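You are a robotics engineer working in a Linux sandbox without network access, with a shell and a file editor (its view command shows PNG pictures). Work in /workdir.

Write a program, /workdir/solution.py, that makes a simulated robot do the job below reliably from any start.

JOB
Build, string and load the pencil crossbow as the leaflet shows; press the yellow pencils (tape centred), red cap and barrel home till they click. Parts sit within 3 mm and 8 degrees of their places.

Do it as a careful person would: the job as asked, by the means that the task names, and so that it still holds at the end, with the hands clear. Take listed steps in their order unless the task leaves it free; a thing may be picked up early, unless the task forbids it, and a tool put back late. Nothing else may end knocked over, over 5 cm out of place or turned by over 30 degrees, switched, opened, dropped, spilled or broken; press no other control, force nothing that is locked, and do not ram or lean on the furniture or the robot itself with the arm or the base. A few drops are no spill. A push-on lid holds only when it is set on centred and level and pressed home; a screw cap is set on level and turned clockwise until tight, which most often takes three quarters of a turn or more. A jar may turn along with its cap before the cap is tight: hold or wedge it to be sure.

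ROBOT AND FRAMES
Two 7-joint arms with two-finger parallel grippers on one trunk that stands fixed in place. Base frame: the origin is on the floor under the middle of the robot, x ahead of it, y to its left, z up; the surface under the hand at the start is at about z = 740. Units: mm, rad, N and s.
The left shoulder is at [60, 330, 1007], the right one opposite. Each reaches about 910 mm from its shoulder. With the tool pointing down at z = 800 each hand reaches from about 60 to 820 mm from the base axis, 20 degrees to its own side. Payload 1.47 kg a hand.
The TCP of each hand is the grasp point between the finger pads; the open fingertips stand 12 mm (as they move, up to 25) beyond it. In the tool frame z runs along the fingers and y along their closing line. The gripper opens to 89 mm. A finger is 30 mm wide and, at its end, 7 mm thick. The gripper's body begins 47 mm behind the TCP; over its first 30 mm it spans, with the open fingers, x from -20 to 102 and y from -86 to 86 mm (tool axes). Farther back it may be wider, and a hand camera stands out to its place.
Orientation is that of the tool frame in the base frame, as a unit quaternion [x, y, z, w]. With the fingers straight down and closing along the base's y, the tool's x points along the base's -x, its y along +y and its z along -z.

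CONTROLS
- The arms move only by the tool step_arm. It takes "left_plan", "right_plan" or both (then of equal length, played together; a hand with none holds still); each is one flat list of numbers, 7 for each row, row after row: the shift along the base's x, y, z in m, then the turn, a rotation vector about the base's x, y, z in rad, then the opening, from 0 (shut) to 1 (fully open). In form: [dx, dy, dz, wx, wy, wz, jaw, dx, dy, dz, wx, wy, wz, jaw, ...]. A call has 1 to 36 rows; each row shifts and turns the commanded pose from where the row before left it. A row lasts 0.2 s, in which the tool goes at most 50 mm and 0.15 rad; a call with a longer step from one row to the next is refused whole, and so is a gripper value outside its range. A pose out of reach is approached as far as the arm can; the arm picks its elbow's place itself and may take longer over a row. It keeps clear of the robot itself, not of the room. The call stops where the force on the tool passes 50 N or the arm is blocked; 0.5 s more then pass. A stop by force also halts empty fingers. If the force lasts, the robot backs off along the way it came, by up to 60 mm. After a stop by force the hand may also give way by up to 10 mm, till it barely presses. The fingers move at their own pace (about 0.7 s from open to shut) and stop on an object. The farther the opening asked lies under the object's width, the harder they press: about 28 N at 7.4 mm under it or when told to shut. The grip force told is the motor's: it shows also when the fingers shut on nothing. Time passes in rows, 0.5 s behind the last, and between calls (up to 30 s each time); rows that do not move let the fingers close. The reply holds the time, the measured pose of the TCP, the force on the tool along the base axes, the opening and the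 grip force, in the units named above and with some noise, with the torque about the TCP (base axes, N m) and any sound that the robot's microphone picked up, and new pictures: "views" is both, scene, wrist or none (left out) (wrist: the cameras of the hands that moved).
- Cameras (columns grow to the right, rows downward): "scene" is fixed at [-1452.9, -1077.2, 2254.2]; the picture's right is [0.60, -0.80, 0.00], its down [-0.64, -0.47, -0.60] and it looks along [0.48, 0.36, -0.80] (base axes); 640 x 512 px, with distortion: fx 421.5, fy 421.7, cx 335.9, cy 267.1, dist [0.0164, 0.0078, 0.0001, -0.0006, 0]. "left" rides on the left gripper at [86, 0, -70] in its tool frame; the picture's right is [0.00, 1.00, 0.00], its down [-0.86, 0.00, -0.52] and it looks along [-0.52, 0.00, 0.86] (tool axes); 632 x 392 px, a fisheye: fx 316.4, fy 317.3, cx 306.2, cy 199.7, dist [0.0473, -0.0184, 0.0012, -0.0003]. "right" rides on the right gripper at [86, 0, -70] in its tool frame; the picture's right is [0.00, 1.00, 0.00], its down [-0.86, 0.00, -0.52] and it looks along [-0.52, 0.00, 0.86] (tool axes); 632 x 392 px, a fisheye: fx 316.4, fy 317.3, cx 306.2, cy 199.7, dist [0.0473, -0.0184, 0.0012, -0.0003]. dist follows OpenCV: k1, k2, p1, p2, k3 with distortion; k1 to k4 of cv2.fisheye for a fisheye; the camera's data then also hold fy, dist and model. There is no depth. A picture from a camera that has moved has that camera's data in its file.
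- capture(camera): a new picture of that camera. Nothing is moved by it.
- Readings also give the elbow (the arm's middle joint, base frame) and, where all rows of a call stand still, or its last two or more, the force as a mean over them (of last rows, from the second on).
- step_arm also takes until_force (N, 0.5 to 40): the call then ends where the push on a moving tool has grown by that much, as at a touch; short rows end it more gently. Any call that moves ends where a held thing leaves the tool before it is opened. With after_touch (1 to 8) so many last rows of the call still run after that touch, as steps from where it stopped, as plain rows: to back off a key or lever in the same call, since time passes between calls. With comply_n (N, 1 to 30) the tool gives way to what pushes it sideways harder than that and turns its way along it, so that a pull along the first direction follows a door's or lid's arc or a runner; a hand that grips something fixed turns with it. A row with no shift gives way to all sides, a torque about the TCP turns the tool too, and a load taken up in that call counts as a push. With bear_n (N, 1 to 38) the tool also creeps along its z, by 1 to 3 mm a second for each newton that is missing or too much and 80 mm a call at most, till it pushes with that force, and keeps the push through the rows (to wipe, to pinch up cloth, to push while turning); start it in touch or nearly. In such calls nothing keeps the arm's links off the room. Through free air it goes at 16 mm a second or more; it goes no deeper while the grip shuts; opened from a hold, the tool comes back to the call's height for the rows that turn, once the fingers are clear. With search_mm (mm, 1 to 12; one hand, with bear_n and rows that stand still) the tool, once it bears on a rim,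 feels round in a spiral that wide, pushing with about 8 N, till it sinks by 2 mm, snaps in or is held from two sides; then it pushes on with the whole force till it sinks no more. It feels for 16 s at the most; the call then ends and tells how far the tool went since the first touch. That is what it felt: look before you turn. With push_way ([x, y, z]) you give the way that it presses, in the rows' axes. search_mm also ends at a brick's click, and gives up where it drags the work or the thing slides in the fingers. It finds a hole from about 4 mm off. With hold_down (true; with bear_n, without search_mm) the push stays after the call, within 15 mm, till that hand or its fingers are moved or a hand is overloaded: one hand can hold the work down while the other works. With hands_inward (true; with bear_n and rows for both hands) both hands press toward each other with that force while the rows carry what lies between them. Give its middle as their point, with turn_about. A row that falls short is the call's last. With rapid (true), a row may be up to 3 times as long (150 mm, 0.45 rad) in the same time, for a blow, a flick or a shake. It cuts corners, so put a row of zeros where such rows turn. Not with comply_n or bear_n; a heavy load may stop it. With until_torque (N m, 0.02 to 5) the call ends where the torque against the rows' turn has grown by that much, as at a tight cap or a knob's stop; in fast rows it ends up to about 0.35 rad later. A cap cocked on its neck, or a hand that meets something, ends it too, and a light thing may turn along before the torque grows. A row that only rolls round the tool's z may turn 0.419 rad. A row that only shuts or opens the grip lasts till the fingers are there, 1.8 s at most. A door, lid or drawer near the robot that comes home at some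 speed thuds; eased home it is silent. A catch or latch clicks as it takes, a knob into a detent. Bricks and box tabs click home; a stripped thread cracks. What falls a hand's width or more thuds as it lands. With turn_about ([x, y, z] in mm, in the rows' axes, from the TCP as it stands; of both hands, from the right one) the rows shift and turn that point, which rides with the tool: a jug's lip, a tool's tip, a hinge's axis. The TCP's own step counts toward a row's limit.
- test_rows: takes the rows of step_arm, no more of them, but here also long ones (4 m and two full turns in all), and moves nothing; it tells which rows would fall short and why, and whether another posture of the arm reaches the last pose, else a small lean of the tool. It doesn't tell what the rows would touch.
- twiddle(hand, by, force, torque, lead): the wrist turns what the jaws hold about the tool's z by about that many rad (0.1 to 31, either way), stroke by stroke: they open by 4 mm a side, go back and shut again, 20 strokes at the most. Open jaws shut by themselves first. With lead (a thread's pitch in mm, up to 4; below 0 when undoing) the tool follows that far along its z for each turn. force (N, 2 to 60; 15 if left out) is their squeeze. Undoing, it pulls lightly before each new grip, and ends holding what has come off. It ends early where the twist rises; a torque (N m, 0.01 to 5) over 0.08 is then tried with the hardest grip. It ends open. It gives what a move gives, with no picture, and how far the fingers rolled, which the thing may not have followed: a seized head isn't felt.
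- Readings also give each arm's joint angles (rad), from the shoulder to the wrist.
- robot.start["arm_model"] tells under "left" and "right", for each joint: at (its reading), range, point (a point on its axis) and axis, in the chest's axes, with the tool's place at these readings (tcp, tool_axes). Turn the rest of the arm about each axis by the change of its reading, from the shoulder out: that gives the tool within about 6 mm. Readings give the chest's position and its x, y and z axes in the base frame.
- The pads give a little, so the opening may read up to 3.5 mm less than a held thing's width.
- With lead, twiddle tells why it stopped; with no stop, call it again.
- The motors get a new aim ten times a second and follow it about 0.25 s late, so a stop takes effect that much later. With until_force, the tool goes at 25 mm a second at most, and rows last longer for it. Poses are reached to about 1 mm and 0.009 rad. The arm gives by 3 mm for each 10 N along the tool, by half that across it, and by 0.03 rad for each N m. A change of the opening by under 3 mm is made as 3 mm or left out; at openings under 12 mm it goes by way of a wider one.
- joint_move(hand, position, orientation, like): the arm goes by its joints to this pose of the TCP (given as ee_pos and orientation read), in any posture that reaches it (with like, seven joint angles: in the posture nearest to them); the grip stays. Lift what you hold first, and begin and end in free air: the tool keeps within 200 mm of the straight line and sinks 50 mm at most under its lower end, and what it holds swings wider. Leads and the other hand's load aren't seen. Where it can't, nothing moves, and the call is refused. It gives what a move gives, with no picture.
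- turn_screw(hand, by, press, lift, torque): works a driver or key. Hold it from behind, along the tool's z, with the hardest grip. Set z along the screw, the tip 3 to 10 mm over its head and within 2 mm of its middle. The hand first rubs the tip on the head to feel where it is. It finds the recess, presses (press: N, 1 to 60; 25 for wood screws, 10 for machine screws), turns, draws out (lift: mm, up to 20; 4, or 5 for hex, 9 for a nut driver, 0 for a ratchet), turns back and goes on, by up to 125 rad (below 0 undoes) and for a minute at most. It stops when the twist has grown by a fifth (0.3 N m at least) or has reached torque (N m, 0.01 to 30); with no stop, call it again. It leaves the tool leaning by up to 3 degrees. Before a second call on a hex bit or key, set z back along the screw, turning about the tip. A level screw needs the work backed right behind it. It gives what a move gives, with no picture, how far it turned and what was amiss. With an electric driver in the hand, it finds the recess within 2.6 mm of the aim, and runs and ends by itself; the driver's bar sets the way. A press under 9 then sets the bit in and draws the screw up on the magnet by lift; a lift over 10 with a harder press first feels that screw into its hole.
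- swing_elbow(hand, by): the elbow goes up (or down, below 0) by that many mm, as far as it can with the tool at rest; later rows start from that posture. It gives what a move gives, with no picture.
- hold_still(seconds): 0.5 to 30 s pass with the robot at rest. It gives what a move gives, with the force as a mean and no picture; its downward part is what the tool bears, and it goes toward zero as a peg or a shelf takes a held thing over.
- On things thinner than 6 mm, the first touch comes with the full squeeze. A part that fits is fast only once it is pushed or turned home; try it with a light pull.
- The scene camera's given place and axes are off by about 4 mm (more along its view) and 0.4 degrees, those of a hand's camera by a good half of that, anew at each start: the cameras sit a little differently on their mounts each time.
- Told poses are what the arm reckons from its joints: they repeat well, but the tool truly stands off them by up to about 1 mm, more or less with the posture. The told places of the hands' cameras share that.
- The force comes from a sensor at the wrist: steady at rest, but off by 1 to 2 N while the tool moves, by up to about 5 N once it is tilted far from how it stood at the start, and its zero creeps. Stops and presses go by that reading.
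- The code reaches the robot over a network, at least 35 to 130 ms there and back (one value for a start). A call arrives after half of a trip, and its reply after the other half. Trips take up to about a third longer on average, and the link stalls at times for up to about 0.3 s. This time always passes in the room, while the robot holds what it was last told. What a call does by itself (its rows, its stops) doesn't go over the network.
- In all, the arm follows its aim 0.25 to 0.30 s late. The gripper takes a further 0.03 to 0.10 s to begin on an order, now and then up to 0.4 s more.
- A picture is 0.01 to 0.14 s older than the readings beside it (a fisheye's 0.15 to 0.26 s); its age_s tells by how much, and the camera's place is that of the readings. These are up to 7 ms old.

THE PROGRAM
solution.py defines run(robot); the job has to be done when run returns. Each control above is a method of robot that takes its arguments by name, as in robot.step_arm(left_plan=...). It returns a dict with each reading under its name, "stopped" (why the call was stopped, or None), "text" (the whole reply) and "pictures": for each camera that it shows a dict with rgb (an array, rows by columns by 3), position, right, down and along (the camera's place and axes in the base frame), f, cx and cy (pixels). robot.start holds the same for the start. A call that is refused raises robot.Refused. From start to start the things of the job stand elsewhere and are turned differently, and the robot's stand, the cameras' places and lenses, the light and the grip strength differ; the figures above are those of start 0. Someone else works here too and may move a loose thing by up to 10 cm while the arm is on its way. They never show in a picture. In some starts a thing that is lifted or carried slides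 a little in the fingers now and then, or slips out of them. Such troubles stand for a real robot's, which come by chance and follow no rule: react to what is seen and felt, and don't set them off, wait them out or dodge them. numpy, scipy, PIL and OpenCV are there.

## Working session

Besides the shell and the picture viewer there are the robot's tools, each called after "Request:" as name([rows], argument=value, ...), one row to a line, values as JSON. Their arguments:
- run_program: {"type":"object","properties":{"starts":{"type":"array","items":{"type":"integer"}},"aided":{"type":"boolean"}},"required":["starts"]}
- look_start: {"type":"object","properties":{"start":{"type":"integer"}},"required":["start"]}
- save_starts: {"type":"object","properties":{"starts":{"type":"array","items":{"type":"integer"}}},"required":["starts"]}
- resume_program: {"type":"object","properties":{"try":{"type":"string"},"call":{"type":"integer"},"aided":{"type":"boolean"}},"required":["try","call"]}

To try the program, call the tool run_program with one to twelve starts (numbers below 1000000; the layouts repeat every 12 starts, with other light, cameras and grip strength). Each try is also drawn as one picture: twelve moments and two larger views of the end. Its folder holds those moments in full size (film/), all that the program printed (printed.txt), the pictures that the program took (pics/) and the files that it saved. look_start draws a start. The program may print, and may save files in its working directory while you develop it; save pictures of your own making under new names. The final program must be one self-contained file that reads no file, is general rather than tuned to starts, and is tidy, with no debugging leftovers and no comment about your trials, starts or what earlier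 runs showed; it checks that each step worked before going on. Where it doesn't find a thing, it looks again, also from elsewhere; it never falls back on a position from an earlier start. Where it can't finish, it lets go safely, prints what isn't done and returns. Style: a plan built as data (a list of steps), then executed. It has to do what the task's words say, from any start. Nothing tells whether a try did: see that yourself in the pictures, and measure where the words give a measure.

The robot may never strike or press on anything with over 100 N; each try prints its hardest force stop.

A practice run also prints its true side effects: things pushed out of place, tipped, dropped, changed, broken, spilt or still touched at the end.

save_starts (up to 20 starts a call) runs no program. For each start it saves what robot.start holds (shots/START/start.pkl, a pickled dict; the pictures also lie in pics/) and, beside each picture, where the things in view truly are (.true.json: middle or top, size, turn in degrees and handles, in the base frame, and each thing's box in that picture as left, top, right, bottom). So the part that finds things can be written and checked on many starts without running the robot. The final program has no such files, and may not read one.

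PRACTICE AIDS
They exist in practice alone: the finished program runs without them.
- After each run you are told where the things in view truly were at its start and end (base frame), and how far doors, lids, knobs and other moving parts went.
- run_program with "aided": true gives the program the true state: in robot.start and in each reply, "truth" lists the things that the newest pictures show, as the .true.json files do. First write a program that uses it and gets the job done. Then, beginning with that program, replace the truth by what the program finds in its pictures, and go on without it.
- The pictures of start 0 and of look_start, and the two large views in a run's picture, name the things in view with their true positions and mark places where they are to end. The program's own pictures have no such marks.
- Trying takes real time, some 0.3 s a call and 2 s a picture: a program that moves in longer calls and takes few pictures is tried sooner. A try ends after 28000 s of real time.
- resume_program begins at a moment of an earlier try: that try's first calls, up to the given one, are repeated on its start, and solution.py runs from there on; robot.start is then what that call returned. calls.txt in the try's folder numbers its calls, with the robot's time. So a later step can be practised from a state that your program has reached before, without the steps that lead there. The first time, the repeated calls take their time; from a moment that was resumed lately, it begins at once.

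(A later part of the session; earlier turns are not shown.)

```bash
cd /workdir && cat src/d_find.py
```

```text
# ---------------------------------------------------------------- colours

# Colours are logs of red and blue over green, counted from those of the wooden boards.
HUES = {"green": (-0.73, -0.31), "blue": (-0.57, 0.76), "orange": (0.43, -0.57), "pink": (0.32, 0.25),
        "yellow": (0.08, -0.68), "red": (0.84, 0.11)}
BROWN, GREY = (0.19, -0.12), (-0.11, 0.14)


def chroma(view):
    if "chroma" not in view.maps:
        logs = np.log(cv2.GaussianBlur(view.rgb.astype(np.float32), (0, 0), 0.8) + 4)
        view.maps["chroma"] = np.dstack([logs[..., 0] - logs[..., 1], logs[..., 2] - logs[..., 1], logs.mean(2)])
    return view.maps["chroma"]


def learn_wood(views):
    """Finds the colour that the boards have in the pictures of one camera."""
    pixels = np.vstack([chroma(v)[::3, ::3].reshape(-1, 3) for v in views])
    pixels, mount = pixels[pixels[:, 2] > np.percentile(pixels[:, 2], 60), :2], views[0].mount
    for width in (0.07, 0.06, 0.05, 0.04, 0.03, 0.03, 0.03):
        weight = np.exp(-0.5 * (((pixels - mount.wood) / width) ** 2).sum(1))
        mount.wood = weight @ pixels / weight.sum()


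def ramp(x, low, high):
    return np.clip((x - low) / (high - low), 0, 1)


def relief(view):
    """How much brighter each pixel is than those around it, with boards and table brought to one level."""
    if "relief" not in view.maps:
        blueness = np.clip((chroma(view)[..., :2] - view.mount.wood) @ unit(GREY) / np.linalg.norm(GREY), 0, 1.3)
        level = chroma(view)[..., 2] + 0.24 * cv2.GaussianBlur(blueness, (0, 0), 1.0)
        around = cv2.medianBlur(np.clip(80 * (level - 2.8), 0, 255).astype(np.uint8), 81) / 80 + 2.806
        view.maps["relief"] = level - around
    return view.maps["relief"]


def colour_map(view, colour):
    """How much each pixel looks like the colour, from 0 to 1."""
    if colour not in view.maps:
        tint, light = chroma(view)[..., :2] - view.mount.wood, chroma(view)[..., 2]
        if colour in HUES:
            size, way = np.linalg.norm(HUES[colour]), unit(HUES[colour])
            along, across = tint @ way, tint @ [-way[1], way[0]]
            like = ramp(along / size, 0.3, 0.6) * np.exp(-(across / (0.06 + 0.25 * np.abs(along))) ** 2)
        elif colour == "wood":
            like = np.exp(-0.5 * (tint ** 2).sum(2) / 0.055 ** 2)
        elif colour == "brown":
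            like = np.exp(-0.5 * ((tint - BROWN) ** 2).sum(2) / 0.09 ** 2) * ramp(-relief(view), 0, 0.2)
        elif colour == "black":
            like = ramp(-relief(view), 0.4, 0.8) * ramp(tint @ unit(BROWN), 0.15, 0.05)
        elif colour == "rough":
            slope = np.sqrt(sum(cv2.Sobel(chroma(view) * np.float32([1.5, 1.5, 1]), -1, *d, scale=0.125) ** 2 for d in ((1, 0), (0, 1))).sum(2))
            vivid = cv2.dilate(ramp(np.linalg.norm(tint - [-0.05, 0.05], axis=2), 0.2, 0.35), np.ones((7, 7)))
            like = ramp(slope, 0.018, 0.04) * (1 - vivid)
        elif colour == "print":
            fine = light - cv2.GaussianBlur(light, (0, 0), 3)
            like = ramp(cv2.GaussianBlur(np.abs(fine), (0, 0), 4), 0.015, 0.04)
        else:
            stands_out = np.maximum(ramp(relief(view), 0.05, 0.15), 0.6 * ramp(-relief(view), 0.12, 0.3))
            like = stands_out * ramp(np.linalg.norm(tint - [-0.06, 0.06], axis=2), 0.14, 0.08)
        view.maps[colour] = like.astype(np.float32)
    return view.maps[colour]


def outline_mask(view, pieces, T, margin):
    """1 in the picture where convex pieces stand, and for a margin of pixels around them."""
    mask = np.zeros(view.rgb.shape[:2], np.uint8)
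    for piece in pieces:
        pixels = view.project(apply(T, ((piece[:, None] + piece) / 2).reshape(-1, 3)))
        cv2.fillConvexPoly(mask, cv2.convexHull(np.clip(pixels, -2000, 2000).round().astype(np.int32)), 1)
    return cv2.dilate(mask, np.ones((2 * margin + 1,) * 2))


def finger_mask(view):
    """1 where the hand stands in its camera's way."""
    if "fingers" not in view.maps:
        outline = zip(view.opening / 2 + np.array([0, 12, 0, 45]), fingertip(view.opening) - np.array([0, 0, 60, 60]))
        pieces = mirrored([np.array([[x, y, z] for y, z in outline for x in (-18, 18)])], 1)
        view.maps["fingers"] = outline_mask(view, pieces, view.tool(), 4)
    return view.maps["fingers"]


def shows(view, point, margin=15):
    pixel = view.project(point)
    return bool(view.inside(pixel, margin)) and not sample(finger_mask(view), pixel)


# ---------------------------------------------------------------- searching the table

CELL = 3.0
BOARDS = ("jig", "rack", "tray")
AREA = (150, 960, -560, 700)


def unexplained(view, colour, known):
    """A colour's likeness, less what known bodies account for. Of a board, these are its edges and its rests."""
    mask = np.zeros(view.rgb.shape[:2], np.uint8)
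    for body in known:
        board = any(body.shape is SHAPES[kind] for kind in BOARDS)
        mask |= outline_mask(view, body.shape.pieces[board:], body.T, 4)
        if board:
            slab = body.shape.pieces[0]
            for a, b, _, _ in faces_and_edges(slab)[1]:
                line = view.project(apply(body.T, np.linspace(slab[a], slab[b], 16)))
                cv2.polylines(mask, [np.clip(line, -2000, 2000).round().astype(np.int32)], False, 1, 6)
    return cv2.GaussianBlur(colour_map(view, colour) * (1 - np.float32(0.8) * mask), (0, 0), 2 if colour == "rough" else 0.3)


def atlas(views, colour, height, area, known):
    """A colour's likeness on a level plane over the table, as a mean over the views."""
    x, y = np.meshgrid(np.arange(*area[:2], CELL), np.arange(*area[2:], CELL), indexing="ij")
    points = np.dstack([x, y, np.full(x.shape, TABLE + height)])
    total, weights = np.zeros(x.shape), np.full(x.shape, 1e-3)
    for view in views:
        pixels = view.project(points)
        weight = view.inside(pixels) * (1 - sample(finger_mask(view), pixels)) * unit(view.eye() - points)[..., 2] ** 3
        total += weight * sample(unexplained(view, colour, known), pixels)
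        weights += weight
    return (total / weights).astype(np.float32)


def match(views, probes, yaws, area=AREA, count=4, spacing=20.0, known=()):
    """The places and yaws on the table at which a pattern fits best, as (score, pose).

    Each probe is a colour, a height, points (x, y) and a weight: below 0 where the colour should be lacking.
    """
    margin = int(max(np.linalg.norm(p[2], axis=1).max() for p in probes) / CELL) + 2
    maps = {}
    for colour, height, _, _ in probes:
        if (colour, height) not in maps:
            maps[colour, height] = np.pad(atlas(views, colour, height, area, known), margin)
    rows, columns = np.array(next(iter(maps.values())).shape) - 2 * margin
    best, best_yaw = np.full((rows, columns), -9, np.float32), np.zeros((rows, columns))
    for yaw in yaws:
        score = np.zeros_like(best)
        for colour, height, points, weight in probes:
            part = np.zeros_like(best)
            for i, j in margin + np.round(np.array(points) @ turn(EZ, yaw)[:2, :2].T / CELL).astype(int):
                part += maps[colour, height][i:i + rows, j:j + columns]
            score += part * (weight / len(points))
        best_yaw[score > best] = yaw
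        best = np.maximum(best, score)
    found = []
    for _ in range(count):
        i, j = np.unravel_index(best.argmax(), best.shape)
        found.append((float(best[i, j]), shift(area[0] + CELL * i, area[2] + CELL * j, TABLE) @ turn(EZ, best_yaw[i, j])))
        cv2.circle(best, (int(j), int(i)), int(spacing / CELL), -9, -1)
    return found


def rim(x0, x1, y0, y1, inset, count=8):
    corners = np.array([(x0 + inset, y0 + inset), (x1 - inset, y0 + inset), (x1 - inset, y1 - inset), (x0 + inset, y1 - inset)])
    return np.vstack([np.linspace(a, b, count, endpoint=False) for a, b in zip(corners, np.roll(corners, -1, 0))])


def wooden(height, *limits):
    return [("wood", height, rim(*limits, 6), 1), ("wood", height, rim(*limits, -9), -1)]


def lattice(xs, ys):
    return np.array(list(itertools.product(xs, ys)), float)


PATTERNS = {
    "jig": wooden(26, -165, 75, -87.5, 87.5) + [
        ("brown", 58, [(32, 0), (48, 0), (-14, 0), (0, 14), (0, -14), (0, 34), (0, -34), (-86, 6), (-86, -6)], 1)],
    "rack": wooden(BOARD, -110, 110, -150, 150) + [
        ("brown", 19, [(x + s * 6, y) for x, y, _, _ in RACK_RESTS for s in (-1, 1)], 1),
        ("green", 25, lattice([0, 40], [-60, 10, 80]), 0.4), ("yellow", 25, lattice([-80, -40], [-60, -15, 35, 80]), 0.4)],
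    "tray": wooden(BOARD, -110, 110, -150, 150) + [("brown", 19, [r[:2] for r in TRAY_RESTS], 0.3)],
    "leaflet": [("print", z, lattice([z * 147 / 264], np.linspace(-190, 190, 12)), 0.33) for z in (0, 50, 110)] + [
        ("print", z, lattice([z * 147 / 264], [-235, 235]), -0.1) for z in (0, 50, 110)] + [
        ("print", 0, lattice([-16, -24], np.linspace(-190, 190, 12)), -0.7)],
}


ON_TABLE = (30, 30, 0.01, 1e-4, 1e-4, 0.2)
ON_AXIS = (30, 30, 30, 1e-3, 0.1, 0.1)
COLOURS = {"saddle": "blue", "cap": "red", "tip": "orange", "yellow": "yellow", "green": "green", "barrel": "black",
           "band": "rough", "peg": "rough", "dart": "pale"}
RODS = ("yellow", "green", "barrel", "dart")


def ring(radius, count=12):
    return radius * np.array([[np.cos(a), np.sin(a)] for a in 2 * np.pi * np.arange(count) / count])


def part_pattern(kind, z):
    """The probes for a part whose middle is at a height, and the yaws to try."""
    colour = COLOURS[kind]
    if kind == "peg":
        return [(colour, z, lattice(range(-33, 34, 6), [-6, 0, 6]), 1), (colour, z, rim(-54, 54, -28, 28, 0, 5), -0.5)], range(0, 180, 10)
    if kind not in RODS:
        inner, outer = {"saddle": (9, 28), "cap": (11, 48), "tip": (6, 36), "band": (10, 26)}[kind]
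        return [(colour, z, np.vstack([ring(inner, 8), ring(inner / 2, 4)]), 1), (colour, z, ring(outer), -1)], [0]
    half = {"yellow": 84, "green": 84, "barrel": 37, "dart": 32}[kind]
    along = np.linspace(-half, half, 15)
    probes = [(colour, z, lattice(along[np.abs(along) > 15] if kind == "yellow" else along, [0]), 1),
              (colour, z, lattice(along, [-10, 10]), -1)]
    if kind == "dart":
        return probes + [("pink", z, lattice([36, 40, 44], [-2, 2]), 1.5)], range(0, 360, 3)
    return probes + [(colour, z, lattice([-half - 12, half + 12], [0]), -0.3)], np.arange(0, 180, 3 if half < 50 else 1.5)


@functools.lru_cache(None)
def resting_attitudes(kind):
    """The ways in which a part can lie on a level top."""
    shape = SHAPES[kind]
    hull, ups = ConvexHull(shape.corners), []
    for corners, plane in zip(shape.corners[hull.simplices], hull.equations):
        foot = shape.weight_centre - (plane[:3] @ shape.weight_centre + plane[3]) * plane[:3]
        if (np.linalg.lstsq(np.vstack([corners.T, np.ones(3)]), np.r_[foot, 1], rcond=None)[0] > -0.02).all():
            ups += [-plane[:3]] * all(angle(-plane[:3], S[:3, :3] @ up) > 10 for up in ups for S in SYMMETRIES[kind])
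    return [pose(Rotation.align_vectors([EZ], [up])[0].as_matrix()) for up in ups]


def attitudes(kind, thorough):
    """Orientations from which to look for a part."""
    span = {"saddle": 90, "band": 180}.get(kind, 360)
    resting = [turn(EZ, yaw) @ R for R in resting_attitudes(kind) for yaw in range(0, span if R[2, 2] > 0.9 else 360, 12)]
    leaning = [turn(EZ, yaw + way) @ turn(EX, 20) @ turn(EZ, -way) for yaw in range(0, span, 12) for way in range(0, 360, 60)]
    any_way = [pose(R) for R in Rotation.random(900 * (kind == "tip"), random_state=1).as_matrix()]
    return resting + (leaning + any_way) * thorough


def sinking(body, others):
    """How deep a body lies in the table or in other bodies; below 0, how far it is from touching any."""
    points = apply(body.T, np.vstack([body.shape.corners, body.shape.points]))
    depths = [TABLE - points[:, 2].min()]
    for other in others:
        depths.append(other.shape.depth(apply(inverse(other.T), points)).max())
        depths.append(body.shape.depth(apply(inverse(body.T) @ other.T, other.shape.points)).max())
    return max(depths)


def judge(body, place, views, screens):
    """Rates a fitted pose by its edges, by the colour that it covers and by whether the part could lie so."""
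    body.agreement = align(body, views, np.zeros((1, 3)), screens, most=None, blur=0.8)
    depth, overlaps = sinking(body, screens), [0.0]
    for view in views if body.colour in HUES else []:
        mask = outline_mask(view, body.shape.pieces, body.T, 0)
        near = outline_mask(view, [place + box(*[-0.9 * body.shape.radius, 0.9 * body.shape.radius] * 3)], np.eye(4), 0)
        like = colour_map(view, body.colour)
        overlaps.append((like * mask).sum() / (np.maximum(like * near, mask).sum() + 1))
    body.merit = body.score + body.agreement + sum(overlaps) / len(views) - 0.08 * max(depth - 2, 0) - 0.02 * max(-depth - 2, 0)
    return body


def levelled(body, kind):
    """The nearest pose in which a part would rest on a level top, if there is one within 25 degrees."""
    ups = [S[:3, :3] @ R[2, :3] for R in resting_attitudes(kind) for S in SYMMETRIES[kind]]
    up = body.T[:3, :3] @ min(ups, key=lambda up: angle(up, body.T[2, :3]))
    if angle(up, EZ) > 25:
        return None
    return nudged(body.T, np.r_[0, 0, 0, unit(np.cross(up, EZ)) * np.radians(angle(up, EZ))])


def recognise(kind, place, views, screens, thorough=True):
    """The best fitting pose of a part that was spotted at a place."""
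    shape, colour, seeds, fits = SHAPES[kind], COLOURS[kind], [], []
    scale = np.mean([v.focal[0] / np.linalg.norm(v.eye() - place) for v in views])
    shifts = grid(*{"peg": (14, 8, 8), "cap": (10, 6, 6)}.get(kind, (6, 6, 6)), step=2)
    anchor = shape.centre if kind == "peg" else shape.weight_centre

    def refine(T, spread=LOOSE):
        body = Body(shape, T, spread, colour=colour)
        align(body, views, grid(3, 3, 3), screens)
        fits.append(judge(fit([body], views, (2.5 * scale, 3, 2, 1.5), screens, settle=False), place, views, screens))

    for R in attitudes(kind, thorough):
        body = Body(shape, shift(*place) @ R @ shift(*-anchor), colour=colour)
        moves = apply(R, shifts)
        moves[:, 2] = np.maximum(moves[:, 2], TABLE - 2 - apply(body.T, shape.corners)[:, 2].min())
        seeds.append((align(body, views, moves, most=100, blur=max(1.5, round(1.2 * scale))), body.T))
    for _, T in sorted(seeds, key=lambda seed: -seed[0])[:12 if thorough else 4]:
        refine(T)
    if kind == "tip":
        best = max(fits, key=lambda b: b.merit).T
        for yaw, flip in itertools.product((0, 90, 180, 270), (0, 180)):
            refine(best @ turn(EZ, yaw) @ turn(EX, flip))
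    for body in sorted(fits, key=lambda b: -b.merit)[:3]:
        T = levelled(body, kind)
        if T is not None and abs(T[2, 2]) > 0.999:
            refine(T, (30, 30, 30, 1e-4, 1e-4, 0.5))
            fits[-1].merit += 0.06 * (colour == "rough")
    return sorted(fits, key=lambda b: -b.merit)
```

```bash
cd /workdir && cat src/e_arm.py && cat mk.py && cat dev.py
```

```text
# ---------------------------------------------------------------- moving the arms

FULL_OPENING = 89.0
SHOULDER = {"left": np.array([60.0, 330.0, 1007.0]), "right": np.array([60.0, -330.0, 1007.0])}
PARK = {"left": shift(350, 360, 1060) @ turn(EZ, 90) @ DOWN, "right": shift(350, -400, 1060) @ turn(EZ, -90) @ DOWN}


def stance(T):
    """A tool pose as place, lean from the vertical (a rotation vector) and yaw."""
    axis = np.cross(-EZ, T[:3, 2])
    lean = unit(axis) * np.arctan2(np.linalg.norm(axis), -T[2, 2])
    return np.r_[T[:3, 3], lean, heading(-rotation(-lean) @ T[:3, 0])]


def from_stance(s):
    return pose(rotation(s[3:6]), s[:3]) @ turn(EZ, s[6]) @ DOWN


def between(stances, mm, rad):
    """Poses along straight legs through the stances, no farther apart than the given steps."""
    poses = []
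    for a, b in zip(stances, stances[1:]):
        d = b - a
        turning = np.hypot(np.linalg.norm(d[3:6]), np.radians(d[6]) * (1 + 0.3 * np.linalg.norm(a[3:6] + b[3:6])))
        count = int(np.ceil(max(np.linalg.norm(d[:3]) / mm, turning / rad, 1e-3)))
        poses += [from_stance(a + d * (k + 1) / count) for k in range(count)]
    return poses


class Chain:
    """An arm's joints, for choosing postures with the elbow up and room left in the last joint."""

    def __init__(self, start, hand):
        model = start["arm_model"][hand]
        chest = pose(np.array(start["chest axes"], float).T, start["chest position"])
        self.at, self.range = np.array(model["at"]), np.array(model["range"])
        self.points, self.axes = apply(chest, model["point"]), unit(np.array(model["axis"]) @ chest[:3, :3].T)
        self.tool = chest @ pose(Rotation.from_matrix(np.array(model["tool_axes"]).T).as_matrix(), model["tcp"])

    def forward(self, joints):
        """The tool's pose, and the joints' points and axes."""
        T, points, axes = np.eye(4), [], []
        for point, axis, change in zip(self.points, self.axes, joints - self.at):
            points.append(apply(T, point))
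            axes.append(T[:3, :3] @ axis)
            R = rotation(axis * change)
            T = T @ pose(R, point - R @ point)
        return T @ self.tool, np.array(points), np.array(axes)

    def solve(self, target, seed):
        """The joints near the seed that give the target with the upper arm's roll unchanged, or None."""
        joints, free = np.array(seed, float), [0, 1, 3, 4, 5, 6]
        for _ in range(40):
            T, points, axes = self.forward(joints)
            miss = twist_between(T, target) * [1, 1, 1, 300, 300, 300]
            if np.linalg.norm(miss) < 0.5:
                joints[6] = np.radians(wrap(np.degrees(joints[6])))
                return joints
            J = np.hstack([np.cross(axes, T[:3, 3] - points), 300 * axes])[free].T
            step = np.linalg.solve(J.T @ J + 30 * np.eye(6), J.T @ miss)
            joints[free] += step / max(1, np.abs(step).max() / 0.5)
        return None


class Arm:
    """One arm with its gripper and camera. Poses are the tool's true ones, as far as they are known."""

    def __init__(self, rig, hand):
        self.rig, self.hand = rig, hand
        self.mount = Mount(self.reading(), rig.robot.start["pictures"][hand])
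        self.jaw = FULL_OPENING
        self.chain = Chain(rig.robot.start, hand)

    def read(self, name):
        return np.array(self.rig.reply[f"{self.hand}_{name}"], float)

    def reading(self):
        return pose(Rotation.from_quat(self.read("orientation")).as_matrix(), self.read("ee_pos"))

    def tool(self):
        return self.mount.true_tool(self.reading())

    def opening(self):
        return float(self.read("opening"))

    def force(self):
        return self.read("contact_force")

    def stances(self, targets):
        """The stances from here through the targets, each yaw taken the way that the last joint can go."""
        side = 1 if self.hand == "left" else -1
        path = [stance(self.tool())]
        bearing = heading(path[0][:3] - SHOULDER[self.hand])
        middle = path[0][6] - bearing - side * np.degrees(self.read("joint angles")[6])
        for T in targets:
            s = stance(T)
            centre = middle + heading(s[:3] - SHOULDER[self.hand])
            short = path[-1][6] + wrap(s[6] - path[-1][6])
            s[6] = short if abs(short - path[-1][6]) < 12 or abs(short - centre) < 180 else centre + wrap(s[6] - centre)
            path.append(s)
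        return path

    def rows(self, poses):
        steps = [twist_between(a, b) for a, b in zip([self.tool()] + poses, poses)]
        return [np.r_[d[:3] / 1000, d[3:], self.jaw / FULL_OPENING] for d in steps]

    def plan(self, rows):
        return {self.hand + "_plan": [float(x) for row in rows for x in row]}

    def reaches(self, targets):
        """Whether the arm can go through all the targets from where it is."""
        rows = self.rows(between(self.stances(targets), 400, 0.9))
        try:
            return "every row is in reach" in self.rig.robot.test_rows(**self.plan(rows[:36]))["text"]
        except self.rig.robot.Refused:
            return False

    def play(self, rows, **options):
        """Sends rows. Gives the reason why they were stopped, if they were."""
        for k in range(0, len(rows), 36):
            last = k + 36 >= len(rows)
            chosen = {name: value for name, value in options.items() if last or name != "views"}
            self.rig.take(self.rig.robot.step_arm(**self.plan(rows[k:k + 36]), **chosen))
            if self.rig.reply["stopped"]:
                break
        return self.rig.reply["stopped"]

    def still(self, count):
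        return [np.r_[np.zeros(6), self.jaw / FULL_OPENING]] * count

    def move(self, *targets, mm=45.0, rad=0.135, rest=0, **options):
        return self.play(self.rows(between(self.stances(targets), mm, rad)) + self.still(rest), **options)

    def posture(self, T):
        """Elbow-up joint angles for a tool pose, or None where it lies at or beyond the arm's limits."""
        offset = T[:3, 3] - 247 * T[:3, 2] - SHOULDER[self.hand]
        if np.linalg.norm(offset) > 730:
            return None
        side = -1 if self.hand == "left" else 1
        joints = self.chain.solve(T, [side * np.radians(heading(offset)), 0.2, 0, 2, 0, 1, 0])
        if joints is None or joints[3] < 0.3 or (np.abs(joints - self.chain.range.mean(1)) > np.ptp(self.chain.range, axis=1) / 2 - 0.1).any():
            return None
        return joints

    def swing(self, T, joints):
        """Goes to a pose in free air by the joints."""
        told = self.mount.reading_for(T)
        self.rig.take(self.rig.robot.joint_move(
            hand=self.hand, position=told[:3, 3].tolist(), like=joints.tolist(),
            orientation=Rotation.from_matrix(told[:3, :3]).as_quat().tolist()))
        return self.rig.reply["stopped"]

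    def settle(self, target, within=0.25):
        """Creeps up to a nearby pose until the readings agree with it."""
        for _ in range(4):
            distance, degrees = apart(self.tool(), target)
            if distance < within and degrees < within:
                break
            self.move(target, mm=10, rest=1)

    def set_jaw(self, opening):
        self.jaw = float(np.clip(opening, 0, FULL_OPENING))
        self.play(self.still(2))

    def view(self, picture):
        return View(self.hand, self.mount, picture, self.read("ee_pos"), self.opening())

    def look(self, *targets):
        """A picture from the last of the targets, or from here."""
        if targets:
            self.move(*targets, rest=1)
        return self.view(self.rig.robot.capture(camera=self.hand)["pictures"][self.hand])


class Rig:
    """The robot, its last readings and the clicks that it has heard."""

    def __init__(self, robot):
        self.robot, self.reply, self.clicks = robot, robot.start, 0
        self.arms = {hand: Arm(self, hand) for hand in HANDS}

    def take(self, reply):
        self.reply = reply
        self.clicks += reply["text"].lower().count("click")
"""mk.py [extra.py ...] -> solution.py"""
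import sys,glob
parts=[open(f).read().strip('\n') for f in sorted(glob.glob('/workdir/src/*.py'))+sys.argv[1:]]
open('/workdir/solution.py','w').write('\n\n\n'.join(parts)+'\n')
compile(open('/workdir/solution.py').read(),'s','exec')
import sys,glob,os,pickle,json,inspect,time
import numpy as np
np.set_printoptions(suppress=True,precision=2,linewidth=170)
for _f in sorted(glob.glob('/workdir/src/*.py')):
    exec(compile(open(_f).read(),_f,'exec'),globals())
from scipy.optimize import least_squares
def ld(f): return np.load(f,allow_pickle=True).item()
def defaults(f): return {k:v.default for k,v in inspect.signature(f).parameters.items()}
def crop(view,P,half,size=400,bodies=(),gain=1.15,label=None,fing=True):
    P=np.array(P,float); C=view.camera(); o=C[:3,3]; z=P-o; D=np.linalg.norm(z); z/=D
    x=-C[:3,0]; x=unit(x-z*(x@z)); y=np.cross(z,x)
    g=(np.arange(size)-(size-1)/2)/(size/2)*half
    u,v=np.meshgrid(g,g); m=view.project(P+u[...,None]*x+v[...,None]*y).astype(np.float32)
    im=cv2.remap(np.ascontiguousarray(view.rgb[:,:,::-1]),m[...,0],m[...,1],cv2.INTER_CUBIC)
    im=np.clip(255*(im/255.)**0.8*gain,0,255).astype(np.uint8)
    others=list(bodies)+([Body(fingers(view.opening),np.eye(4),hand=view.hand)] if fing else [])
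    for k,b in enumerate(bodies):
        if b.seen_at(view) is None: continue
        idx,_=visible_edges(view,b,others); d=apply(b.seen_at(view),b.shape.points[idx])-o; d=d*(D/(d@z))[:,None]
        for p in np.stack([d@x,d@y],-1)/half*(size/2)+(size-1)/2:
            if abs(p).max()<5000: cv2.circle(im,(int(p[0]*4),int(p[1]*4)),4,[(255,255,0),(255,0,255),(0,255,255),(0,255,0)][k%4],-1,cv2.LINE_AA,2)
    if label is not None: cv2.putText(im,str(label),(5,18),0,0.55,(0,0,255),2)
    return im
def sheet(ims,cols,name='/workdir/v/a.png'):
    ims=list(ims)
    while len(ims)%cols: ims=ims+[np.zeros_like(ims[0])]
    cv2.imwrite(name,np.vstack([np.hstack(ims[i:i+cols]) for i in range(0,len(ims),cols)]))
def fitdims(fn,par,free,groups,reaches=(3,2,1.5),spacing=1,screens=(),wprior=0.3):
    """groups: list of (body, views); the body's shape is replaced"""
    par=dict(par)
    for reach in reaches:
        sh=Shape(fn(**par),spacing); obs=[]
        for b,vs in groups:
            b.shape=sh
            for v in vs:
                m=measure(v,b,[b]+list(screens)+list(getattr(b,'screens',[])),reach)
                if m: obs.append((groups.index((b,vs)),v,sh.source[m[0]],m[1],m[2],m[4]*m[5]))
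        G=len(groups); N=len(obs)
        def res(x):
            p=dict(par); p.update(zip(free,x[6*G+3*N:])); V=np.vstack(fn(**p)); out=[]
            for i,(gi,v,s,u,n,q) in enumerate(obs):
                b=groups[gi][0]; T=b.seen_at(v)@nudged(np.eye(4),x[6*gi:6*gi+6]*[1,1,1,.03,.03,.03]*(b.spread is not None))
                a,c=V[s[:,0].astype(int)],V[s[:,1].astype(int)]
                out.append(((v.project(apply(T,a+(c-a)*s[:,2:])+x[6*G+3*i:6*G+3*i+3]*(b.hand is None))-u)*n).sum(1)*np.sqrt(q))
            return np.r_[np.concatenate(out),x[:6*G]*.05,x[6*G:6*G+3*N]*2,wprior*(x[6*G+3*N:]-x0[6*G+3*N:])]
        x0=np.r_[np.zeros(6*G+3*N),[par[k] for k in free]]
        r=least_squares(res,x0,loss='cauchy',f_scale=max(.4,reach/5),max_nfev=10); x=r.x
        for gi,(b,vs) in enumerate(groups): b.T=b.T@nudged(np.eye(4),x[6*gi:6*gi+6]*[1,1,1,.03,.03,.03]*(b.spread is not None))
        par.update(zip(free,x[6*G+3*N:]))
    print(fn.__name__,'med',np.median(np.abs(r.fun)).round(3),{k:round(float(v),2) for k,v in par.items()})
    for b,vs in groups: b.shape=Shape(fn(**par),spacing)
    return par
def loadk(f,mounts=None):
    d=pickle.load(open(f,'rb')); v=View.__new__(View)
    mounts={} if mounts is None else mounts
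    if d['hand'] not in mounts:
        m=Mount.__new__(Mount); m.told=d['told']; m.error=d['merr'].copy(); m.wood=d.get('wood',np.array([.03,-.25])); mounts[d['hand']]=m
    v.mount=mounts[d['hand']]
    for k in ('hand','rgb','focal','middle','dist','reading','error','opening'): setattr(v,k,d[k])
    v.smooth=cv2.GaussianBlur(255*(v.rgb.astype(np.float32)/255)**1.6,(0,0),0.7); v.size=np.array(v.rgb.shape[1::-1]); v.maps={}; v.raw=d; v.tag=f[:-4].split('_')[-1]; v.file=f
    return v
def loadrun(d,pat='*'):
    m={}; return [loadk(f,m) for f in sorted(glob.glob(f'/workdir/runs/{d}/k_*_{pat}.pkl'))]
def truth(s):
    th={}
    for f in glob.glob(f'/workdir/shots/{s%12}/pics/*.true.json'):
        for t in json.load(open(f))['things']: th[(t['name'],tuple(t['centre']))]=t
    return list(th.values())
def load008(s):
    vs=loadrun(f'008_start{s}')
    for h in HANDS: learn_wood([v for v in vs if v.hand==h and v.tag=='survey'])
    return vs
def tpose(t): return shift(*t['centre'])@turn(EZ,t['yaw'] or 0)
NAMES={'saddle':'cross saddle','cap':'cross cap','tip':'string tip','band':'wound band','peg':'banded clothes peg','yellow':'taped pencil','green':'stock pencil','barrel':'short barrel','dart':'eraser-tipped dart'}
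def loadcal(s):
    al=load008(s); c=pickle.load(open(f'/workdir/v/cal{s}.pkl','rb'))
    for v in al: v.mount.error=c['err'][v.hand]
    return al,[Body(SHAPES[k],T) for k,T in zip(('jig','rack','tray','leaflet'),c['T'])]
```

```bash
cd /workdir && cat x0.py
```

```text
import pickle, time, os
np.set_printoptions(suppress=True,precision=2,linewidth=170)
def colour_map(v,c): return None
_log=[]
def log(*a):
    if not _log: _log.append(open('log.txt','a'))
    print(*a,file=_log[0],flush=True)
class Proxy:
    def __init__(s,r,n=0): s.r=r; s.n=n; s.start=r.start; s.Refused=r.Refused; s.truth={}; s.note(r.start); s.heard=0
    def note(s,rep):
        if rep.get('truth'): s.lasttruth=rep['truth']
    def __getattr__(s,k):
        f=getattr(s.r,k)
        def g(**kw):
            s.n+=1; rep=f(**kw); s.note(rep); s.heard+=bool(rep.get('heard'))
            if k!='capture' and k!='test_rows':
                extra={a:b for a,b in rep.items() if not a.startswith(('left_','right_','chest','stopped in','stops so')) and 'joints allow' not in a and a not in('text','pictures','truth','clock') and b is not None}
                if 'by as much' in extra.get('stopped',''): del extra['stopped']
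                if extra: log('   #',s.n,rep['clock'],extra)
            if k=='test_rows' and 'every row' not in rep['text']: log('   #',s.n,rep['text'][:260])
            return rep
        return g
def keep(v,tag,**kw):
    keep.n=getattr(keep,'n',0)+1
    pickle.dump(dict(hand=v.hand,told=v.mount.told,merr=v.mount.error,rgb=v.rgb,focal=v.focal,middle=v.middle,dist=v.dist,reading=v.reading,error=v.error,opening=v.opening,**kw),open(f'k_{keep.n:03d}_{tag}.pkl','wb'))
    return v
def eye_pose(arm,P,yaw,pitch,polar,side,dist):
    """tool pose that sees P at this polar angle from tool z and sideways angle"""
    R=turn(EZ,yaw)@turn(EY,-pitch)@DOWN
    d=unit([-np.tan(np.radians(polar)),np.tan(np.radians(side))/np.cos(np.radians(polar)),1])
    return shift(*(np.array(P,float)-R[:3,:3]@(arm.mount.place()[:3,3]+dist*d)))@R
def over(T,z): 
    U=T.copy(); U[2,3]=max(z,T[2,3]); return U
def travel(arm,T,z=885,**kw):
    if arm.tool()[2,3]<z-5: arm.move(over(arm.tool(),z))
    H=over(T,z); q=arm.posture(H)
    if q is None: log('NO POSTURE',stance(H)); arm.move(H)
    else: arm.swing(H,q)
    if T[2,3]<z: return arm.move(T,**kw)
def tr(robot,*names):
    for t in robot.lasttruth:
        if any(n in t['name'] for n in names): log('      truth',t['name'],t['centre'],t.get('yaw'),t.get('tilt'),{k:v for k,v in t.items() if k not in('name','centre','yaw','tilt','size','box','foot_top_z')})
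def checkpoint(robot,rig,S,tag):
    pickle.dump(dict(S=S,err={h:a.mount.error for h,a in rig.arms.items()},told={h:a.mount.told for h,a in rig.arms.items()},jaw={h:a.jaw for h,a in rig.arms.items()},chain={h:vars(a.chain) for h,a in rig.arms.items()},n=robot.n),open(f'cp_{tag}.pkl','wb'))
    log('CHECKPOINT',tag,'call',robot.n,'clock',rig.reply['clock'])
def restore(robot,f):
    d=pickle.load(open(f,'rb')); rig=Rig.__new__(Rig); rig.robot=robot; rig.reply=robot.start; rig.clicks=0; rig.arms={}; robot.n=d['n']
    for h in HANDS:
        a=Arm.__new__(Arm); a.rig=rig; a.hand=h; a.jaw=d['jaw'][h]; a.mount=Mount.__new__(Mount); a.mount.told=d['told'][h]; a.mount.error=d['err'][h]
        a.chain=Chain.__new__(Chain); vars(a.chain).update(d['chain'][h]); rig.arms[h]=a
    return rig,d['S']
def G_at(p,width,below,yaw=0,pitch=0):
    """tool pose in the part's frame: fingertips `below` under p; camera on +x side for yaw=0"""
    return shift(*p)@turn(EZ,yaw)@turn(EY,pitch)@turn(EX,180)@shift(z=below-fingertip(width))
def rel(A,B):
    d=twist_between(np.eye(4),inverse(A)@B); return np.r_[d[:3],np.degrees(d[3:])]
def bodies(S,*skip): return [Body(SHAPES[k.rstrip('12')],T) for k,T in S.items() if k not in skip]
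def inspect_(a,P,S,yaw,specs=((20,-25,150),(20,25,150)),tag='look',pitch=0):
    vs=[]
    for i,(polar,side,dist) in enumerate(specs):
        T=eye_pose(a,P,yaw,pitch,polar,side,dist)
        if i==0: travel(a,T,rest=1); vs.append(a.look())
        else: vs.append(a.look(T))
        keep(vs[-1],tag,P=P)
    return vs
def pick(a,T,G,width,kind):
    g=T@G; a.jaw=width+11
    travel(a,g@shift(z=-35)); a.set_jaw(width+11); a.move(g@shift(z=-8)); r=a.move(g,mm=4,until_force=4); a.settle(g); a.set_jaw(0)
    log('pick',kind,'opening',a.opening(),'grip',a.read('grip_force'),'force',a.force(),rel(g,a.tool()))
    H=inverse(a.tool())@T; a.move(raised(a.tool(),30),mm=15); return H
def inhand(a,H,kind,S,skip):
    v=keep(a.look(),'hand'+kind,H=H,S=dict(S))
    sp=[3,.4,3,.01,.1,.01]
    b=Body(SHAPES[kind],H,sp,hand=a.hand); j=Body(SHAPES['jig'],S['jig'])
    fit([b,j],[v],(6,4,2.5,1.5),screens=bodies(S,'jig',skip))
    log('inhand',kind,rel(H,b.T),'score',round(b.score,2),round(j.score,2),'view err',v.error[:3],np.degrees(v.error[3:]),'opening',a.opening())
    return b.T,v
def guarded(a,T,force,mm=1.0,ref=None):
    t=a.tool(); r=a.move(T,mm=mm,until_force=force); log('  guarded',force,'->',r and r[:18],'short',rel(T,a.tool()) if ref is None else rel(ref,a.tool()),'F',a.force(),'clicks',a.rig.clicks); return r
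ROD=[30,30,30,.001,.1,.1]
def check(a,S,k,goal,yaw,P=None,sp=LOOSE):
    a.jaw=89
    v=inspect_(a,goal[:3,3] if P is None else P,S,yaw,tag='after'+k); b=fit([Body(SHAPES[k.rstrip('12')],goal,sp),Body(SHAPES['jig'],S['jig'],[3,3,.01,.0001,.0001,.02])],v,screens=bodies(S,'jig',k)); log('placed',k,rel(goal,b.T),round(b.score,2)); S[k]=b.T
def press(a,T,op,forces):
    robot=a.rig.robot
    a.jaw=op; travel(a,raised(T,10)); a.set_jaw(op); a.settle(raised(T,5)); c=robot.heard
    for f in forces:
        guarded(a,raised(T,-15),f,mm=.8,ref=T)
        if robot.heard>c: break
    a.move(raised(T,30))
def locate(a,S,kind,P,yaw,guesses,specs=((20,-25,150),(20,25,150),(42,0,150))):
    a.jaw=89; v=inspect_(a,P,S,yaw,specs,tag='find'+kind)
    best=[fit([Body(SHAPES[kind],shift(*P)@g@shift(*-SHAPES[kind].centre),LOOSE)],v,(12,10,8,6,4,3,2),settle=False) for g in guesses]
    b=max(best,key=lambda b:b.score); fit([b],v); log('found',kind,b.T[:3],round(b.score,2)); return b.T
FLAT=[30,30,.3,.001,.001,.5]
def rejig(a,S,yaw,P=(0,0,60),names=('cap','yellow1','yellow2','green1','green2')):
    a.jaw=89; J=S['jig']; v=inspect_(a,apply(J,P),S,yaw,tag='rejig')
    b=fit([Body(SHAPES['jig'],J,[10,10,.01,.0001,.0001,.1])],v,screens=bodies(S,'jig')); log('jig moved',rel(J,b.T),round(b.score,2))
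    M=b.T@inverse(J); S['jig']=b.T
    for k in S:
        if k!='jig' and apply(inverse(J),S[k][:3,3])[2]>45: S[k]=M@S[k]
    return b.T
def feel(a):
    a.play(a.still(3)); return a.force()
def slide(a,H,goal,dist,step=1.5,limit=3.5,soft=True):
    """push along goal's -x from dist to 0; log force in goal axes"""
    F0=feel(a); Rg=goal[:3,:3]; bad=0
    for i in range(80):
        p=rel(goal,a.tool()@H); F=Rg.T@(a.force()-F0); log('   slide',p,'F',F)
        if p[0]<.3: return True
        if F[0]>limit: return False
        d=np.array([-min(step if p[0]>dist-14 else 3*step,p[0]),0,0])
        if soft: d[1:]=np.where(np.abs(F[1:])>.4,F[1:]*[.12,.2],0)
        a.play([np.r_[Rg@d/1000,0,0,0,a.jaw/89]]+a.still(3))
def hold(a,T,force=15):
    a.jaw=0; travel(a,raised(T,8)); a.set_jaw(0); a.move(raised(T,-4),mm=2,until_force=3)
    a.play(a.still(8),bear_n=force,hold_down=True); log('hold',rel(T,a.tool()),a.force(),a.rig.reply['text'][:200])
def mount(R,S,kind,name,H,goal,d,lift,limit=3.5,back=24):
    """d: distance at first touch; lift: centre height over goal when resting on the pencils"""
    robot=R.rig.robot
    top=raised(goal@shift(back),lift)
    R.move(raised(top@inverse(H),5),mm=12,rest=1)
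    v=keep(R.look(),'hand'+kind,H=H,S=dict(S)); b=Body(SHAPES[kind],H,[2,1,.5,.03,.05,.05],hand=R.hand); fit([b,Body(SHAPES['jig'],S['jig'])],[v],screens=bodies(S,'jig',name)); log('inhand',rel(H,b.T),b.score,v.error[:3]); H=b.T
    R.settle(raised(top@inverse(H),2.5)); guarded(R,raised(top@inverse(H),-4),1.5,mm=.5,ref=top@inverse(H))
    p=rel(top,R.tool()@H); log('touch',p); H=H@shift(z=-p[2])
    R.move(raised(R.tool(),3)); pre=goal@shift(d+3)
    R.move(raised(pre@inverse(H),lift+3),mm=8,rest=3); log('F',R.force()); R.move(pre@inverse(H),mm=8); R.settle(pre@inverse(H),.15); keep(R.look(),'pre',H=H,S=dict(S)); log('F',feel(R))
    slide(R,H,goal@shift(-2),d+5,limit=limit)
    keep(R.look(),'low'); R.set_jaw(32); R.move(raised(R.tool(),40))
```

View /workdir/start0/pics/000_scene.png

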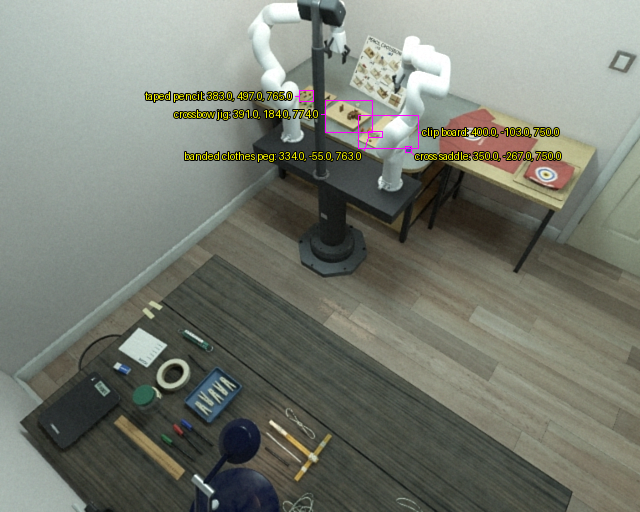

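```bash
cd /workdir && cat t5.py && cat t3.py && cat t2.py && cat x1.py && ls runs runs/008_start0 | head -120
```

```text
from dev import *
rng=np.random.default_rng(0)
for s in map(int,sys.argv[1:]):
    al,F=loadcal(s); res=[]
    for k in ('saddle','cap','band','peg','tip'):
        V=[v for v in al if v.tag==k]
        for i in range(0,len(V),3):
            vs=V[i:i+3]; t0=time.time()
            P=np.array(vs[0].raw['P'] if 'P' in vs[0].raw else vs[0].raw['truth']['centre'],float)
            tt=min([t for t in truth(s) if t['name']==NAMES[k]],key=lambda t:np.linalg.norm(t['centre']-P))
            sv=[v for v in al if v.tag=='survey']
            if k in('band','peg'): Q=P+rng.normal(0,3,3)
            else:
                pr,yaws=part_pattern(k,17); Q=match(sv,pr,yaws,area=(P[0]-20,P[0]+20,P[1]-20,P[1]+20),count=1)[0][1][:3,3]+[0,0,17]
            bs=recognise(k,Q,vs,F); b=bs[0]
            other=[c for c in bs if min(apart(b.T,c.T@S)[1] for S in SYMMETRIES[k])>10]
            fit([b],vs,(2,1.5),F); tilt=angle(b.T[:3,2],EZ); tilt=min(tilt,180-tilt) if k=='band' else tilt
            if k in('tip','peg') or np.linalg.norm(apply(b.T,b.shape.centre)-tt['centre'])>2 or abs(tilt-tt['tilt'])>1.5 or b.score<.65: print(s,k,'err',apply(b.T,b.shape.centre)-tt['centre'],'tilt',round(tilt),tt['tilt'],'yaw',round(heading(b.T[:3,0])),tt['yaw'],'merit',round(b.merit,2),round(b.agreement,2),round(b.score,2),'n',len(bs)-len(other),'next',[(round(float(c.merit),2),round(float(c.score),2)) for c in other[:1]],'low',round(apply(b.T,b.shape.corners)[:,2].min()-740,1),round(time.time()-t0,1),flush=True)
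            res.append((k,b.T,[v.file for v in vs]))
    pickle.dump(res,open(f'v/parts{s}.pkl','wb'))
from dev import *
for s in map(int,sys.argv[1:]):
    al,F=loadcal(s); vs=[v for v in al if v.tag=='survey']; t0=time.time()
    known=[F[3],Body(SHAPES['label'],F[1].T),Body(SHAPES['label'],F[2].T)]+F[:3]
    for k,n in (('yellow',2),('barrel',1),('dart',1)):
        pr,yaws=part_pattern(k,25)
        for sc,T in match(vs,pr,yaws,count=n,spacing=32,known=known[:1]): known.append(Body(SHAPES[k],T@shift(31.5*(k=='dart'),0,25)))
    C=np.vstack([apply(b.T,b.shape.corners) for b in F[:3]]); area=(C[:,0].min()-15,C[:,0].max()+200,C[:,1].min()-130,C[:,1].max()+30)
    for k in ('peg','band'):
        out=''
        tt=np.array([t['centre'] for t in truth(s) if t['name']==NAMES[k]])
        pr,yaws=part_pattern(k,17)
        m=match(vs,pr,yaws,area=area,count=5,known=known,spacing=24 if k=='band' else 32)
        res=[]
        for sc,T in m:
            P=T[:3,3]+[0,0,5+SHAPES[k].weight_centre[2]+6]
            near=sorted([v for v in vs if shows(v,P)],key=lambda v:np.linalg.norm(v.eye()-P))[:3]
            if not near: continue
            b=recognise(k,P,near,F,False)[0]; res.append(b)
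            d=np.linalg.norm(tt[:,:2]-T[:2,3],axis=1).min()
            out+=f' {sc:.2f}/{b.merit:.2f}'+(f'[{d:.0f},{np.linalg.norm(tt-apply(b.T,b.shape.centre),axis=1).min():.0f}]' if d<28 else f'({T[0,3]:.0f},{T[1,3]:.0f})')
        if k=='peg': known.append(max(res,key=lambda b:b.merit))
        print(s,k,out,round(time.time()-t0,1),flush=True)
from dev import *
ims=[]
for s in range(12):
    al=load008(s); vs=[v for v in al if v.tag=='survey']; t0=time.time()
    m=match(vs,PATTERNS['jig'],range(0,360,3),spacing=60); J=Body(SHAPES['jig'],m[0][1],ON_TABLE)
    fit([J],vs,(12,8,5,3),settle=False)
    jv=[v for v in al if v.tag=='jig']
    calibrate(J,jv)
    F=[Body(fingers(88.8),np.eye(4),hand=h) for h in HANDS]
    fit([Body(J.shape,J.T)]+F,jv,(1.5,),settle=False)
    print(s,round(J.score,2),[round(float(f.score),2) for f in F],apply(J.T,[-45,0,0])[:2],[t['centre'][:2] for t in truth(s) if 'jig' in t['name']],np.abs([v.error[:3] for v in jv]).max(0),round(time.time()-t0,1))
    for h in HANDS: e=[v for v in jv if v.hand==h][0].mount.error; print('    ',h,e[:3],np.degrees(e[3:6]),round(e[6]*100,2),e[7:])
    taken=[J]
    for k in ('rack','tray','leaflet'):
        m=match(vs,PATTERNS[k],range(0,360,3) if k!='leaflet' else range(-45,46,2),spacing=60)
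        ok=[x for x in m if all(np.linalg.norm(apply(x[1],SHAPES[k].centre)-apply(b.T,b.shape.centre))>150 for b in taken)]
        b=fit([Body(SHAPES[k],ok[0][1],ON_TABLE)],vs,(6,4,3,2),screens=taken); taken.append(b)
        print('      ',k,b.T[:2,3],round(heading(b.T[:3,0]),1),round(b.score,2),end='')
    print()
    pickle.dump(dict(T=[b.T for b in taken],err={v.hand:v.mount.error for v in vs}),open(f'v/cal{s}.pkl','wb'))
def run(robot):
    t0=time.time()
    robot=Proxy(robot); rig,S=restore(robot,'/workdir/runs/017_start0/cp_tip2.pkl'); L,R=rig.arms['left'],rig.arms['right']
    SHAPES['tipr']=Shape([apply(turn(EZ,180),p) for p in SHAPES['tip'].pieces],1.2)
    J=rejig(R,S,-90); R.move(raised(R.tool(),50)); travel(R,PARK['right'])
    L.jaw=89; v=inspect_(L,[390,376,765],S,180,((20,-25,170),(20,25,170)),tag='rack')
    bs=[Body(SHAPES['barrel'],shift(446,378,765)@turn(EZ,2),[5,5,1,.001,.02,.05]),Body(SHAPES['dart'],shift(320,375,766)@turn(EZ,182)@shift(31.5),[5,5,1,.001,.02,.05])]
    fit(bs,v); log([(b.T[:3],b.score) for b in bs])
    H=pick(L,bs[0].T,G_at((0,0,0),8,3,yaw=0),8,'barrel')
    goal=J@shift(50,0,75.3)@turn(EZ,180)
    travel(L,raised(goal@inverse(H),20),rest=1); inhand(L,H,'barrel',S,'barrel')
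    T=goal@inverse(H); L.settle(raised(T,12)); guarded(L,raised(T,2),2,ref=T); keep(L.look(),'low'); L.set_jaw(14); L.move(raised(T,40)); S['barrel']=goal
    check(L,S,'barrel',goal,180,sp=ROD); tr(robot,'barrel')
    press(L,J@G_at((32,0,79.3),0,0,yaw=90),0,(6,10,15,20,25,30))
    J=rejig(L,S,180,P=(50,0,70)); check(L,S,'barrel',J@shift(49,0,75.3),180,sp=ROD); tr(robot,'barrel')
    checkpoint(robot,rig,dict(S,dart=bs[1].T),'barrel')
    keep(L.look(eye_pose(L,apply(J,(89,0,75)),-95,0,0,0,125)),'bore')
    H=pick(L,bs[1].T,G_at((-19,0,0),3,4,yaw=180),3,'dart')
    goal=S['barrel']@shift(40); log(rel(J,goal))
    goal=J@shift(*rel(J,goal)[:3])
    top=raised(goal@shift(75),3.95+1.45)
    travel(L,raised(top@inverse(H),8),rest=1); inhand(L,H,'dart',S,'dart')
    L.settle(raised(top@inverse(H),2.5)); guarded(L,raised(top@inverse(H),-4),1,mm=.4,ref=top@inverse(H)); p=rel(top,L.tool()@H); log('touch',p); H=H@shift(z=-p[2])
    L.move(raised(L.tool(),3)); pre=goal@shift(83)
    L.move(raised(pre@inverse(H),8),mm=8); L.move(pre@inverse(H),mm=8); L.settle(pre@inverse(H),.15); keep(L.look(),'pre',H=H,S=dict(S))
    slide(L,H,goal@shift(39),44)
    keep(L.look(),'low'); L.set_jaw(14); L.move(raised(L.tool(),40)); check(L,S,'dart',goal@shift(39),180,sp=ROD); tr(robot,'dart')
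    H=pick0(L,S['dart'],G_at((17,0,0),12,5,yaw=180),12)
    slide(L,H,goal@shift(-2),60); L.set_jaw(20); L.move(raised(L.tool(),40)); check(L,S,'dart',goal,180,sp=ROD); tr(robot,'dart')
    L.move(raised(L.tool(),50)); travel(L,PARK['left'])
    checkpoint(robot,rig,S,'dart')
    R.jaw=89; v=inspect_(R,[334,-55,760],S,0,((20,-25,190),(20,25,190)),tag='findpeg')
    bs=[fit([Body(SHAPES['peg'],shift(334,-55,755.2)@turn(EZ,116+a)@shift(8),FLAT)],v,(8,6,4,3,2)) for a in (0,180)]; log([b.score for b in bs])
    B=max(bs,key=lambda b:b.score).T; log(B)
    SHAPES['pegr']=Shape([apply(turn(EZ,180),p) for p in SHAPES['peg'].pieces],1.2); B=B@turn(EZ,180)
    H=pick(R,B,G_at((0,0,0),21.8,4,yaw=0),21.8,'peg')
    goal=J@shift(-141.5,0,63.8)@turn(EZ,180)
    travel(R,raised(goal@inverse(H),40))
    mount(R,S,'pegr','pegr',H,goal,12.25+9.6,6.2+3.46,back=4,limit=3.5)
    check(R,S,'pegr',goal,-130); tr(robot,'peg','stock','jig')
    checkpoint(robot,rig,S,'peg')
    log('real',time.time()-t0,'sim',rig.reply['clock'],'calls',robot.n)
def pick0(a,T,G,width):
    g=T@G; a.jaw=width+11
    travel(a,g@shift(z=-35)); a.set_jaw(width+11); a.move(g@shift(z=-8)); a.settle(g); a.set_jaw(0); log('regrip',a.opening(),a.force()); return inverse(a.tool())@T
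runs:
002_start0
003_start0
004_start0
005_start0
007_start0
008_start0
008_start1
008_start10
008_start11
008_start2
008_start3
008_start4
008_start5
008_start6
008_start7
008_start8
008_start9
009_start3
010_start0
011_start0
012_start0
013_start0
014_start0
015_start0
016_start0
017_start0
018_start0

runs/008_start0:
calls.txt
film
film.png
k_001_start.pkl
k_002_start.pkl
k_003_survey.pkl
k_004_survey.pkl
k_005_survey.pkl
k_006_survey.pkl
k_007_survey.pkl
k_008_survey.pkl
k_009_survey.pkl
k_010_survey.pkl
k_011_jig.pkl
k_012_jig.pkl
k_013_jig.pkl
k_014_jig.pkl
k_015_saddle.pkl
k_016_saddle.pkl
k_017_saddle.pkl
k_018_band.pkl
k_019_band.pkl
k_020_band.pkl
k_021_peg.pkl
k_022_peg.pkl
k_023_peg.pkl
k_024_tip.pkl
k_025_tip.pkl
k_026_tip.pkl
k_027_tip.pkl
k_028_tip.pkl
k_029_tip.pkl
k_030_cap.pkl
k_031_cap.pkl
k_032_cap.pkl
k_033_jig.pkl
k_034_jig.pkl
k_035_jig.pkl
k_036_jig.pkl
k_037_band.pkl
k_038_band.pkl
k_039_band.pkl
k_040_rack.pkl
k_041_rack.pkl
pics
printed.txt
solution.py
```

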